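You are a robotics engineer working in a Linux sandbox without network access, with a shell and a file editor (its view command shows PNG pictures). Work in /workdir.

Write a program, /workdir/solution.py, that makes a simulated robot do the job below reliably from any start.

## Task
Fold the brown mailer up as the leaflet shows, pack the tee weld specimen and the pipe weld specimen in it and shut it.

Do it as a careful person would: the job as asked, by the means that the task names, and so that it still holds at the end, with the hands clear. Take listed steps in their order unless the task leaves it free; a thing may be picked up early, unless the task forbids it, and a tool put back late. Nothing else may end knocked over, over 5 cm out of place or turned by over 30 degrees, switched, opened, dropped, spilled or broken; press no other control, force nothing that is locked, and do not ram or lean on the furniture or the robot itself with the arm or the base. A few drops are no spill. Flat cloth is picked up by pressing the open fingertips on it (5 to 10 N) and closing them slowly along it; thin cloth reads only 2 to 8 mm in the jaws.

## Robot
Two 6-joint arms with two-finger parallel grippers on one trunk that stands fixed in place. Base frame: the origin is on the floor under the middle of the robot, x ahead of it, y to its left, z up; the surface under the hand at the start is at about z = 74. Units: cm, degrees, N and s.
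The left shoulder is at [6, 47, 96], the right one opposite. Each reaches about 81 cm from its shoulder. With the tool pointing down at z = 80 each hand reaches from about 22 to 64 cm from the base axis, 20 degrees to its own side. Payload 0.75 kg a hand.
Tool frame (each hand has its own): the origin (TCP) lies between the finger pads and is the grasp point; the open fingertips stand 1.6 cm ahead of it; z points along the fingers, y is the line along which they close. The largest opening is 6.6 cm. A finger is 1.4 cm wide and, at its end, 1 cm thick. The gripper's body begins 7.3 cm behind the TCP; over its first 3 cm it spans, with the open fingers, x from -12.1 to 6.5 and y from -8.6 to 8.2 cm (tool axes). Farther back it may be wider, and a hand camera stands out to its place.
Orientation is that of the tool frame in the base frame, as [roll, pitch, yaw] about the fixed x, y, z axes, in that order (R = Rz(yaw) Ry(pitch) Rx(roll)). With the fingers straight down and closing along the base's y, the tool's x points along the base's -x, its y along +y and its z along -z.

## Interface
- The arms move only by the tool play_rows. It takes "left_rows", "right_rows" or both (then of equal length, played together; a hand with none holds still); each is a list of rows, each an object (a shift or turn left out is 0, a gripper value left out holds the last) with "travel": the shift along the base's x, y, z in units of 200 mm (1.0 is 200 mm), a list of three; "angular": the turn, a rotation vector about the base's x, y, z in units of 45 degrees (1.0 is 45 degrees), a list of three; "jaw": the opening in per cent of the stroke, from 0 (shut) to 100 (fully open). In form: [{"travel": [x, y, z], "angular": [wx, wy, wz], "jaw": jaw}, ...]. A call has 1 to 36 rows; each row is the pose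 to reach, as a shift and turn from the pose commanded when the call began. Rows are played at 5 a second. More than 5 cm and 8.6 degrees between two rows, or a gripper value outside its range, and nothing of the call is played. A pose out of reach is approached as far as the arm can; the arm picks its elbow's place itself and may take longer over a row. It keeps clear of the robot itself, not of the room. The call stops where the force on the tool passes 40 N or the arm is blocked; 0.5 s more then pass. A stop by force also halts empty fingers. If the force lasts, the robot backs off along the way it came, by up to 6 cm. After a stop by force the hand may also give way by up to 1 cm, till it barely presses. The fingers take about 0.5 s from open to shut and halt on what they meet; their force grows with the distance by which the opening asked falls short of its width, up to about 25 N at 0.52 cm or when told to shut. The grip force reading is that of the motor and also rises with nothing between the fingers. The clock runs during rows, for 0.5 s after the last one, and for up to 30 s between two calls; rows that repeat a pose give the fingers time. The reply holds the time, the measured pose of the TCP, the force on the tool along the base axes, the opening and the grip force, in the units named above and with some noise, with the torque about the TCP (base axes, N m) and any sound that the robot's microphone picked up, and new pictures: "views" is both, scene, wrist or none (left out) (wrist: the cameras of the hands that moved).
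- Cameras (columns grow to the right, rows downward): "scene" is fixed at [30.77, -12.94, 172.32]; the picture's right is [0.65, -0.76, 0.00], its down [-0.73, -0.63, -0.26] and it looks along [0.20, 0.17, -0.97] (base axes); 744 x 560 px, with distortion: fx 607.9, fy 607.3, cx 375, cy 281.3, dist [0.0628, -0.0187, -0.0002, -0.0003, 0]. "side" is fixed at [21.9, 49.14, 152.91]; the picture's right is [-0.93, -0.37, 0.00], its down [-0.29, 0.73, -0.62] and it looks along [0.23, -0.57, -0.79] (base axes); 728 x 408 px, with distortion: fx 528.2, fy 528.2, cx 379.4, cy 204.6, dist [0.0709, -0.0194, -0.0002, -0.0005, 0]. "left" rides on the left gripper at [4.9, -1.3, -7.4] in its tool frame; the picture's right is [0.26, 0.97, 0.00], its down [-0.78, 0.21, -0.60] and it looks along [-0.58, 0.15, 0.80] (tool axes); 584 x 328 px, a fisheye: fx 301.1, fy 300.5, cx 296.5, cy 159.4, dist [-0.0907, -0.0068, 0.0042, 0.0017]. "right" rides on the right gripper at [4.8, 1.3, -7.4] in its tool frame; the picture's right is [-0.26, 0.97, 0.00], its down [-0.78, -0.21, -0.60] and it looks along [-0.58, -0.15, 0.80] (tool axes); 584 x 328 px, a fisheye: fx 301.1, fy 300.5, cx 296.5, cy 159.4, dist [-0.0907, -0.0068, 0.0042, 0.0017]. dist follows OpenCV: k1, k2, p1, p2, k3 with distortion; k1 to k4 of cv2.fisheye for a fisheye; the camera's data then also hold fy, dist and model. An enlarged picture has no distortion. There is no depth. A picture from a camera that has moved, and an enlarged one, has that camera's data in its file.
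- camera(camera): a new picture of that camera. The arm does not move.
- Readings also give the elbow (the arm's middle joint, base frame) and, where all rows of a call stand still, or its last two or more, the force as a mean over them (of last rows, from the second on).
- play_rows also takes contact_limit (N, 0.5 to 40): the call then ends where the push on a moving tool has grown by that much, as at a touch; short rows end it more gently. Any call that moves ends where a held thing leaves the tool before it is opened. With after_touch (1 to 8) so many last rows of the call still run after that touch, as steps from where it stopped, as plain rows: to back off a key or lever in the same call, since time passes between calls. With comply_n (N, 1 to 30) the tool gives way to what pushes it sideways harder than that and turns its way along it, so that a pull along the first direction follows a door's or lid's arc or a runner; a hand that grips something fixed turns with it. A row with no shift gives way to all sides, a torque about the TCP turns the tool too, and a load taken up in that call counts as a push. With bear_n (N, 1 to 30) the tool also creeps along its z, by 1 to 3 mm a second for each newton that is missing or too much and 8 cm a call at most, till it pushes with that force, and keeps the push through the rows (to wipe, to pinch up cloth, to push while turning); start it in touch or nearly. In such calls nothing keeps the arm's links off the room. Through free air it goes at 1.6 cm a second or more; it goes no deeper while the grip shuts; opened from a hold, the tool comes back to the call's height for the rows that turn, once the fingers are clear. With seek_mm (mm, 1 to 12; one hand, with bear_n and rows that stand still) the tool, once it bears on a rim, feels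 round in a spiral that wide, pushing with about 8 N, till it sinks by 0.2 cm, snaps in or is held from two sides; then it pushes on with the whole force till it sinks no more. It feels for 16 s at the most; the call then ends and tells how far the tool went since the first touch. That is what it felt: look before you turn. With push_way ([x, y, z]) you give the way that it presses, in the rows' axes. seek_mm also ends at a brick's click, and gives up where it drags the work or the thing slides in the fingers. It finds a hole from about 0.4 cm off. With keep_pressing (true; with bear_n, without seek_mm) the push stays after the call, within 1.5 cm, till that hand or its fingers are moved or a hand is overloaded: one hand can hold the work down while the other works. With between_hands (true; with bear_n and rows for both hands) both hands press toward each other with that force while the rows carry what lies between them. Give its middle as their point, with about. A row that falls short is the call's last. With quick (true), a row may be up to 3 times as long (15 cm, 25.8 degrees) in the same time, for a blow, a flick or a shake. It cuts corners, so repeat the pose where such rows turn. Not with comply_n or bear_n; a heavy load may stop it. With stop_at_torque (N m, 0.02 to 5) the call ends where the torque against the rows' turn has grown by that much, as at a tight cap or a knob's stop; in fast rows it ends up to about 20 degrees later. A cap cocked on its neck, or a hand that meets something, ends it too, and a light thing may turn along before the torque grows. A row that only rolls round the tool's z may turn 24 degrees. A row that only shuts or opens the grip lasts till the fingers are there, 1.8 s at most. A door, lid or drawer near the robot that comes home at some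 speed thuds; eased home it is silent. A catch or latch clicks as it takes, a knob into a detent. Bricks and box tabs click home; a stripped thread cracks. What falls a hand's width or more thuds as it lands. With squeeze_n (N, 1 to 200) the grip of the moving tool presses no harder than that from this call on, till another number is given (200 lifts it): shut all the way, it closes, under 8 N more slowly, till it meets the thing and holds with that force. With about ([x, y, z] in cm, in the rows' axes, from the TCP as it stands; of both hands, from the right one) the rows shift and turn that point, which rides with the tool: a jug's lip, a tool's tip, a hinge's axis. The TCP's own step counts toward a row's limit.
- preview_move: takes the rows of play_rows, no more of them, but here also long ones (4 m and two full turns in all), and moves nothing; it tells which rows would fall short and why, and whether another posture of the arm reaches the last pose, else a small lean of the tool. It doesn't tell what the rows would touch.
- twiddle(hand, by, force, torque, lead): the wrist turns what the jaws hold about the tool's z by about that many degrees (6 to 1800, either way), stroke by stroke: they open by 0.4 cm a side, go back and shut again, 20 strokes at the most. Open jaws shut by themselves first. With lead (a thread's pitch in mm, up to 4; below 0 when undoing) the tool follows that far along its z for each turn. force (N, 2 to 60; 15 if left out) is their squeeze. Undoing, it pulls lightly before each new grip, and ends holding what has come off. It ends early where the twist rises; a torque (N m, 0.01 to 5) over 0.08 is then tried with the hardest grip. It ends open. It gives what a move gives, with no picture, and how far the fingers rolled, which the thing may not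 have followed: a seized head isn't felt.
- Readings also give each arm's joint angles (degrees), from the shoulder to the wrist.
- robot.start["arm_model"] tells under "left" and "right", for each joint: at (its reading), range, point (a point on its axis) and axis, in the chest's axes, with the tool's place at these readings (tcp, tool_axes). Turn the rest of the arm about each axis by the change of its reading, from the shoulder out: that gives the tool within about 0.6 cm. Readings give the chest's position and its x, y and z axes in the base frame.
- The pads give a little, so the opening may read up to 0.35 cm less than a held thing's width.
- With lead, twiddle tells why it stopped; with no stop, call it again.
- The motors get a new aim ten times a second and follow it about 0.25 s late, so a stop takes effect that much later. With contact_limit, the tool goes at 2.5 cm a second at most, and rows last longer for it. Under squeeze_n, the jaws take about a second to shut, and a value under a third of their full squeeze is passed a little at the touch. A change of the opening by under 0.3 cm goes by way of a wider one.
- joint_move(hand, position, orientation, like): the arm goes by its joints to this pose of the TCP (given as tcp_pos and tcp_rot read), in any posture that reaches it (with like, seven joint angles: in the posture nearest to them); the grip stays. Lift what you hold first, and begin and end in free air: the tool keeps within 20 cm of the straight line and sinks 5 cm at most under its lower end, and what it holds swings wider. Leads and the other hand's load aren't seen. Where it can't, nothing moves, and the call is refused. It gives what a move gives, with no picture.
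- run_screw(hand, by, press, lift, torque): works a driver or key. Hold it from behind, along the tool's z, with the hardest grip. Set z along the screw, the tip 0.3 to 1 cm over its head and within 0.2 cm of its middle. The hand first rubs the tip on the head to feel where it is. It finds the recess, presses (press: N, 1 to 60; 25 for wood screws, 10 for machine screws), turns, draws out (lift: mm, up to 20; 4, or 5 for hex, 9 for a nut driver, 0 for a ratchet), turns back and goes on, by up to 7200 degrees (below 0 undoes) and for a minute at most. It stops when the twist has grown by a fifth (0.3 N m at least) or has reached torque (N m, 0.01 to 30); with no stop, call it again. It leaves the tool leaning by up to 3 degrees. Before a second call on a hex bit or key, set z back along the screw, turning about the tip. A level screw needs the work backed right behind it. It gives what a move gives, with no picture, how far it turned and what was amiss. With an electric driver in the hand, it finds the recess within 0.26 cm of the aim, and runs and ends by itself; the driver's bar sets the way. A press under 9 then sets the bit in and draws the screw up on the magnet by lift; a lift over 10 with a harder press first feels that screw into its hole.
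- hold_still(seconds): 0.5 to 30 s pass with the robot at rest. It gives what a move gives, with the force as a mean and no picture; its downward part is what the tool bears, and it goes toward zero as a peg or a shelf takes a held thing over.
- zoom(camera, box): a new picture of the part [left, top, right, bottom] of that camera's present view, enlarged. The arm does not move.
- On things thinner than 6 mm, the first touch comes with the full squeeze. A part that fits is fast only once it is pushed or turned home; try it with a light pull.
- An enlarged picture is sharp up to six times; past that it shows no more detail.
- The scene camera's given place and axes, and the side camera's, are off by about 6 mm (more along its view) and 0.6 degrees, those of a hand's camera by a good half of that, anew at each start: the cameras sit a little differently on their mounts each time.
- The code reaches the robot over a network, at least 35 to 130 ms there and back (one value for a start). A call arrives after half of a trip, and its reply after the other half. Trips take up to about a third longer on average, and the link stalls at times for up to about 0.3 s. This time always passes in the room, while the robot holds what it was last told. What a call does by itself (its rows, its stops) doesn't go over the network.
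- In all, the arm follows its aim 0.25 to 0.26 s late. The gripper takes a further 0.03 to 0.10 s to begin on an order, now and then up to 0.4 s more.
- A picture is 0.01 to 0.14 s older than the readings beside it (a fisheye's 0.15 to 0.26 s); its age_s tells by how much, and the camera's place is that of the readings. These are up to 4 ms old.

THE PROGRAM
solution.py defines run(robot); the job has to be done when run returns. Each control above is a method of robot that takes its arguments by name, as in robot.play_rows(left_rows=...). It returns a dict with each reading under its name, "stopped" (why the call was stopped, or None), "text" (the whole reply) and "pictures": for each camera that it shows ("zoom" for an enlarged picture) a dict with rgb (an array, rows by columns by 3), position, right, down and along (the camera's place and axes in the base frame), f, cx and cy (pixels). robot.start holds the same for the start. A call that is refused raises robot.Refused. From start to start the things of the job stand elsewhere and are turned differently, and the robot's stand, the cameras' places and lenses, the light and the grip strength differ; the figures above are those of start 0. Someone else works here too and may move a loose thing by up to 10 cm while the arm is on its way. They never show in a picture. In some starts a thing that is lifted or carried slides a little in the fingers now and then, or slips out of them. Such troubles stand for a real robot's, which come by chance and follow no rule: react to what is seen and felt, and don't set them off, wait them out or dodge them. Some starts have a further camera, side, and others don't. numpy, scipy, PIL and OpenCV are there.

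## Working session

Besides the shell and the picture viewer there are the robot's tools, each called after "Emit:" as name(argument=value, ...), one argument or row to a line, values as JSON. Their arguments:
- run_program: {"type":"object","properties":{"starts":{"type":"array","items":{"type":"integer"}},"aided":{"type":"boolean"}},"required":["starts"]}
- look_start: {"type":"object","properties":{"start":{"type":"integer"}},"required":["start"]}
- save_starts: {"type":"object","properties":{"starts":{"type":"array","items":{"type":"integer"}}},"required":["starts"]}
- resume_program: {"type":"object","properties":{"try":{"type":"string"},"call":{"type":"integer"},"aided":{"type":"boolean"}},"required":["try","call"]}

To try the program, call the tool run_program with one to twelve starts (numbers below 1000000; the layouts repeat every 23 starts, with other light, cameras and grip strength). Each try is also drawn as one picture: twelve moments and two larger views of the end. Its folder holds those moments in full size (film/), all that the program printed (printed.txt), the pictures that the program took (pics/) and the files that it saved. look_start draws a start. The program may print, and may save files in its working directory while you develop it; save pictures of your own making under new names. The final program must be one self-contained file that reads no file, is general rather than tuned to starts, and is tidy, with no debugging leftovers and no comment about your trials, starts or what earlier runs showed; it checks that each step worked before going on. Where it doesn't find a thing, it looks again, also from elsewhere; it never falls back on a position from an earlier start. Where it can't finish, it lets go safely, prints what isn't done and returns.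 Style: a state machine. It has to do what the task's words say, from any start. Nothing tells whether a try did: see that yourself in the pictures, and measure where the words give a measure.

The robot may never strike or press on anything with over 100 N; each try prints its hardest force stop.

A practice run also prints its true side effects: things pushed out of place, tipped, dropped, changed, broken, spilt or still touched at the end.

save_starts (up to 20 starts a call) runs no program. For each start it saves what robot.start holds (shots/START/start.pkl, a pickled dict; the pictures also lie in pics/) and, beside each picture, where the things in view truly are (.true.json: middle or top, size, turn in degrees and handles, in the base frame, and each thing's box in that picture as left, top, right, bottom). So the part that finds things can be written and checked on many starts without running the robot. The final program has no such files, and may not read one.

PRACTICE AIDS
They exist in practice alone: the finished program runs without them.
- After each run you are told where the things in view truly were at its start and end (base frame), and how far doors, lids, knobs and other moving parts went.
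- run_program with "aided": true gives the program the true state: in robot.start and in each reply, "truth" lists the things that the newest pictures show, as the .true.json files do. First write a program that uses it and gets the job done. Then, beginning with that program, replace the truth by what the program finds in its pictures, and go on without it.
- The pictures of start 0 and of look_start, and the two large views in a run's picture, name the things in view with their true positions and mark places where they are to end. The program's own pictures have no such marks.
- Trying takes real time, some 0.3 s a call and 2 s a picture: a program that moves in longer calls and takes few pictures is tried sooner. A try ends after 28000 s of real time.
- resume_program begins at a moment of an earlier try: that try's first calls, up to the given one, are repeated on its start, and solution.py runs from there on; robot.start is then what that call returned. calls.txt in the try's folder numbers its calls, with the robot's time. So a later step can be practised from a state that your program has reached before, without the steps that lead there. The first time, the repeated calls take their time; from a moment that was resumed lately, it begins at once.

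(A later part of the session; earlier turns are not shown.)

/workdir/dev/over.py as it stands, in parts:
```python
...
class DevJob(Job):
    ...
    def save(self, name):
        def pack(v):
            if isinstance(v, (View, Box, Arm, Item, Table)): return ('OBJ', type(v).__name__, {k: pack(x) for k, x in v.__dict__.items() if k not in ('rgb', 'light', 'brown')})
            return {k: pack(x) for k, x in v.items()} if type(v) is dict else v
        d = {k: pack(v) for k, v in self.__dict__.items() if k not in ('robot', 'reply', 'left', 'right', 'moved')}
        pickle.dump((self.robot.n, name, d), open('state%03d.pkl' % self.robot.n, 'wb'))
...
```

View /workdir/w/ends2_098.png

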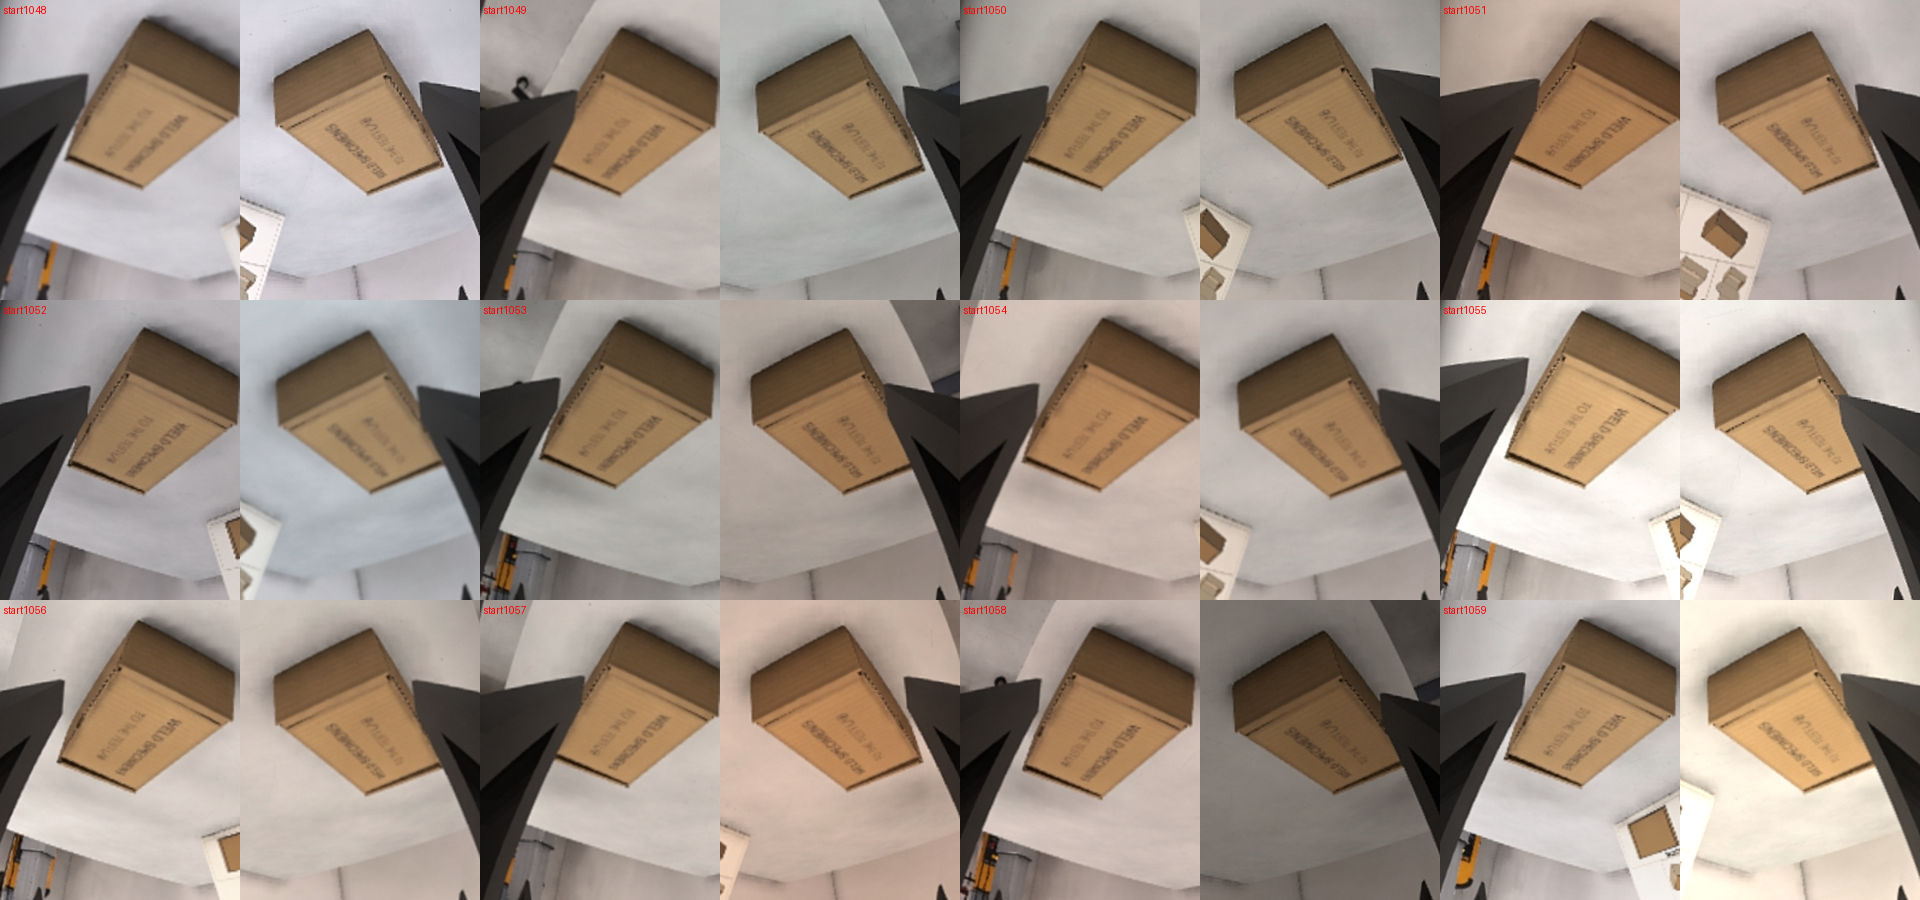

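```bash
cd /workdir; python3 - <<'E'
from PIL import Image, ImageDraw
import glob,os
def seq(d):
    fs=sorted(glob.glob(d+'/pics/*.png'))
    return fs,''.join({'left':'l','right':'r','zoom':'z','scene':'S','side':'D'}[os.path.basename(f)[:-4].split('_')[1]] for f in fs)
fs,s=seq('runs/098_start1058'); i=s.rindex('rrrrlrzrz'); sel=fs[i:i+4]
for d in ('runs/097_start1043','runs/098_start1059'):
    fs,s=seq(d); i=s.index('lrzzz',40); sel+=[fs[i-4],fs[i-1],fs[i+2],fs[i+7]]
S=Image.new('RGB',(438*4,330*3))
for i,f in enumerate(sel):
    im=Image.open(f).convert('RGB'); im.thumbnail((438,330))
    S.paste(im,(438*(i%4),330*(i//4))); ImageDraw.Draw(S).text((438*(i%4)+4,330*(i//4)+4),f[14:],fill=(255,0,0))
S.save('/workdir/w/b.png')
E
sed -n 140,182p runs/098_start1059/calls.txt | tr '\n' ';'; sed -n 1326,1400p solution.py
```

```text
140 217.4 s hold_still;141 218.6 s play_rows;142 219.9 s play_rows;143 221.7 s play_rows;144 223.7 s play_rows;145 226.5 s play_rows;146 227.8 s hold_still;147 227.8 s camera;148 227.9 s camera;149 228.0 s zoom;150 234.3 s play_rows;151 235.3 s play_rows;152 236.3 s hold_still;153 237.5 s play_rows;154 239.0 s play_rows;155 240.0 s play_rows;156 241.0 s play_rows;157 242.0 s hold_still;158 243.2 s play_rows;159 244.3 s play_rows;160 245.7 s play_rows;161 247.0 s play_rows;162 247.8 s joint_move;163 248.5 s joint_move;164 251.1 s play_rows;165 253.7 s play_rows;166 257.8 s play_rows;167 259.0 s hold_still;168 259.0 s camera;169 259.1 s camera;170 259.2 s zoom;171 265.1 s play_rows;172 265.1 s zoom;173 266.0 s zoom;174 269.5 s play_rows;175 270.4 s play_rows;176 271.5 s hold_still;177 272.6 s play_rows;178 273.8 s play_rows;179 275.4 s play_rows;180 276.3 s play_rows;181 277.3 s play_rows;182 278.4 s hold_still;    # ------------------------------------------------------------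 from flat to the first grip

    def drag_path(self, arm, stages, spots):
        """The stops of a hand that presses on the first of the spots which it can follow farthest."""
        s, paths = -arm.side if abs(wrap(self.box.yaw - SQUARE)) < 90 else arm.side, []

        def possible(stop):
            point, R, _, q = stop
            return (q is not None and arm.solve(point + 10 * Z, R, q) is not None
                    and room_around(point, R, 0, np.empty((0, 3))) > 0.3 and gaps([point], self.table.bare)[0] < 1)

        for (x, y), tilt in product(spots, (0, 12, 24, 36, 45)):
            points, R = [stage.world(s * x, y, 0) for stage in stages], tool(0, tilt, -55 * arm.side)
            paths.append(list(takewhile(possible, ((p, R, 0.0, arm.solve(p, R, HOME, 8)) for p in points))))
            if len(paths[-1]) == len(stages):
                break
        return max(paths, key=len)

    def drag(self, goal, tried=0, give=0.7):
        """Slides the flat blank toward a place with both hands pressing on it, as far as they can follow."""
        turn = np.clip(wrap(goal.yaw - self.box.yaw), -80, 80)
        goal = Box(goal.x, goal.y, self.box.yaw + turn)
        stages = [self.box.toward(goal, f) for f in np.linspace(0, 1, 4 + int(abs(turn) / 8))]
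        spots = np.roll([(14, 0), (11.3, 8), (10.5, 16.5), (11.3, -8)], -(tried // 4), 0)
        paths = {arm: self.drag_path(arm, stages, spots) for arm in self.arms.values()}
        count = min(map(len, paths.values()))
        if count < 2:
            raise Trouble('the hands cannot follow the mailer')
        self.move({arm: [(path[0][0] + 10 * Z, *path[0][1:3])] for arm, path in paths.items()})
        self.press({arm: path[0][:3] for arm, path in paths.items()}, give=give)
        levels = {arm: arm.aim[0][2] + give * arm.softness(arm.aim_q) for arm in paths}
        self.move({arm: [(vec(*p[:2], levels[arm] - give * arm.softness(q)),) for p, _, _, q in path[1:count]]
                   for arm, path in paths.items()}, speed=5, hold=3)
        self.box = stages[count - 1]
        self.rise(*paths, by=10)

    def peel_wing(self):
        """Raises the right wing: a finger presses on its edge and takes it along by friction."""
        arm, holder, now = self.right, self.left, max(self.box.angles['wingR'], 0)
        hold, R = self.facing(1, 135, 25, 45), self.facing(1, 90, 21, 72)
        hinge, out = self.at(1, WING_X, 16.7, 0), self.way(1, 0, 0)
        self.move({holder: [(self.at(1, -6, 16.7, 6), hold, 0)], arm: [(self.at(1, 15, 16.7, 6), R, 0)]})
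        self.press({holder: (self.at(1, -6, 16.7, 0), hold, 0)})
        felt = self.press({arm: (hinge + (WING + 1.45) * out, R, 0.0)}, level=0, give=0.15)[arm]
        ground = np.clip(felt, -0.4, 0.3) + clearance(R, 0) - WING * sind(now)
        edge = hinge + (WING * cosd(now) - 0.5) * out
        self.move({arm: [(vec(*edge[:2], arm.aim[0][2]),)], holder: [(holder.aim[0] + 0.5 * out,)]}, speed=5)
        self.creep(arm, 0.5 * Z, 6)
        self.creep(arm, 0.5 * Z, 6)
        for a in span(now + 8, 88, 15):
            reach = WING * cosd(a) + 1.0 - np.interp(a, (30, 75), (1.5, 0.2))
            self.go(arm, (hinge + reach * out + (WING * sind(min(a, 58 + now)) + ground) * Z,), speed=5)
        self.wait(4)
        self.go(arm, (self.at(1, 14, 16.7, 5),), (self.at(1, 14, 16.7, 9),), speed=8)
        self.rise(holder)
        self.box.angles['wingR'] = 46

    def wing_grip(self, back, wing, lead=0.0, play=0.0, out=0.0):
        """Fingers astride the right wing's edge; they are steeper than the wing by lead."""
        edge = self.on('wingR', 1, 13.15, 17.0, back=back, lid=0, wingR=wing)[0]
        R = self.box.R @ placements({'back': back, 'wingR': wing + lead})['wingR'][0]
        across = 2.1 * sind(lead) / cosd(lead)
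        return edge + R @ vec(out - 2.1, 0, across / 2), R @ np.array([-Y, Z, -X]).T, across + 2 * play

    def lift_lid(self, most=88):
        """Lifts the lid by its wing, which starts the back wall's crease."""
        arm, holder = self.right, self.left
        hold, spot = self.facing(-1, 70, 35, 100), self.at(-1, 3, 1, 0)
        back, wing = max(self.box.angles['back'], 0), self.box.angles['wingR']
        lead = max(54 - wing, 0)
        start = self.wing_grip(back, wing, lead, 1.2, 4.5)
        self.move({holder: [(spot + 8 * Z, hold, 0)], arm: [(start[0] + 5 * Z, *start[1:]), start]})
        self.press({holder: (spot, hold, 0)})
        self.settle(arm)
        self.go(arm, self.wing_grip(back, wing, lead, 1.2), self.wing_grip(back, wing, lead, 0.3), speed=5)
```

View /workdir/w/b.png

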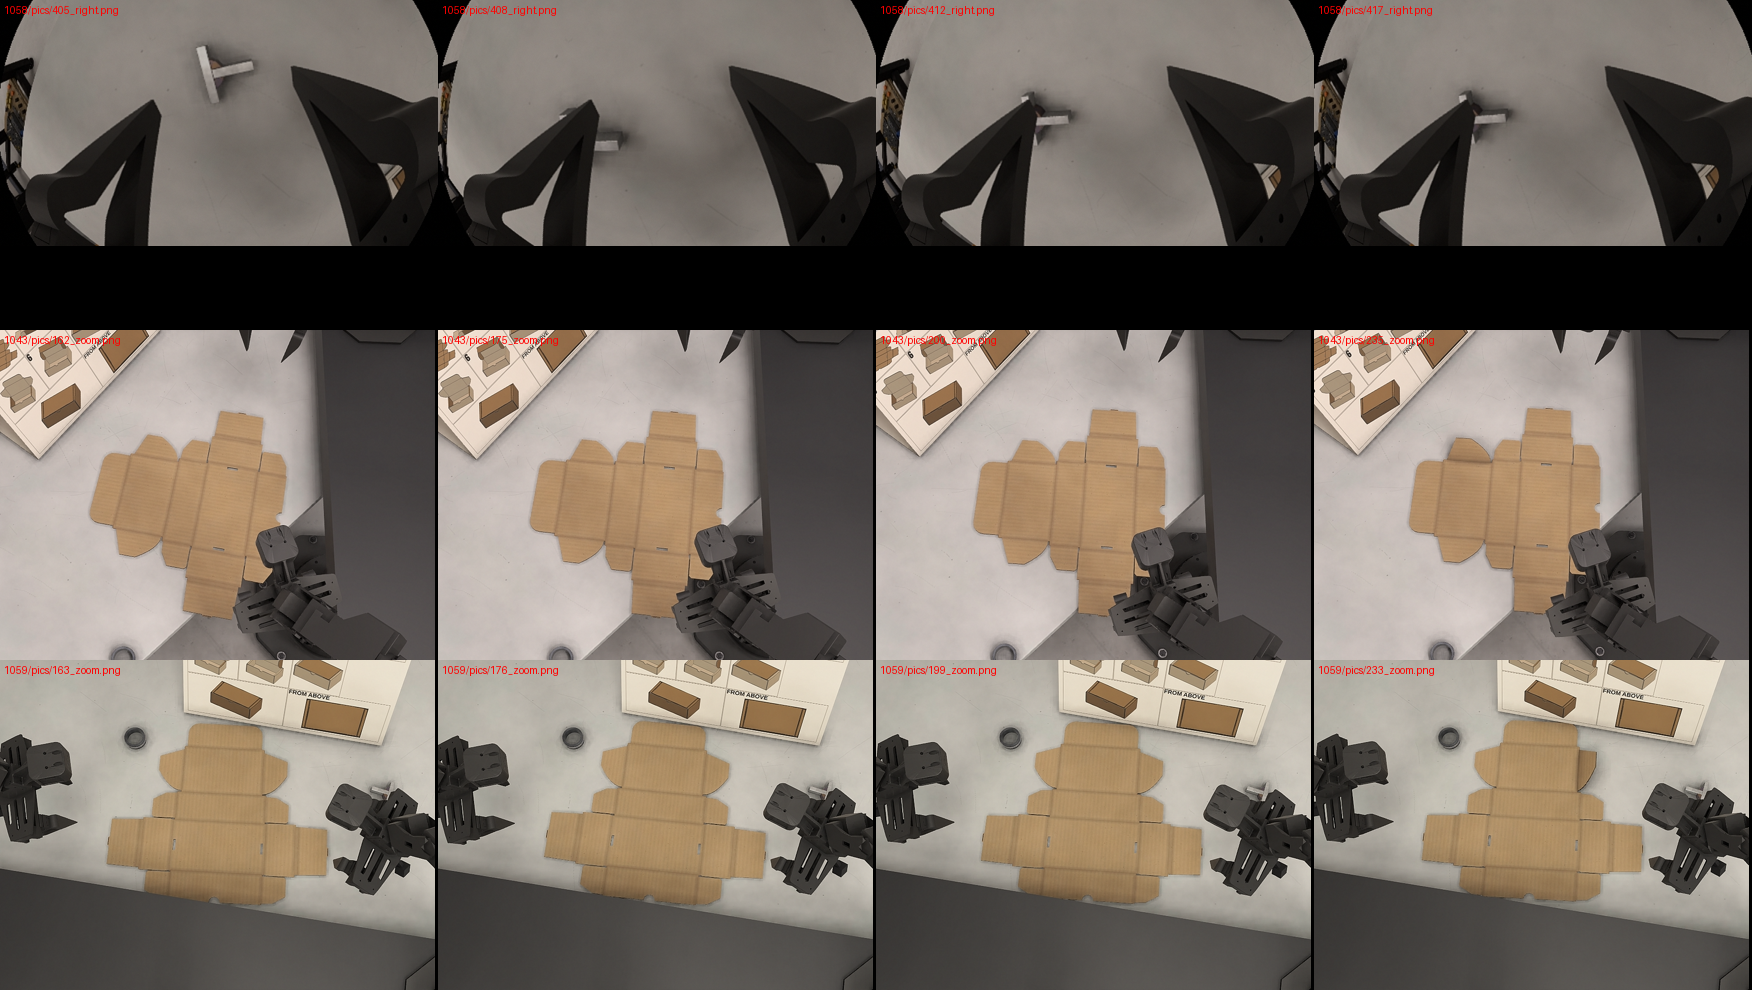

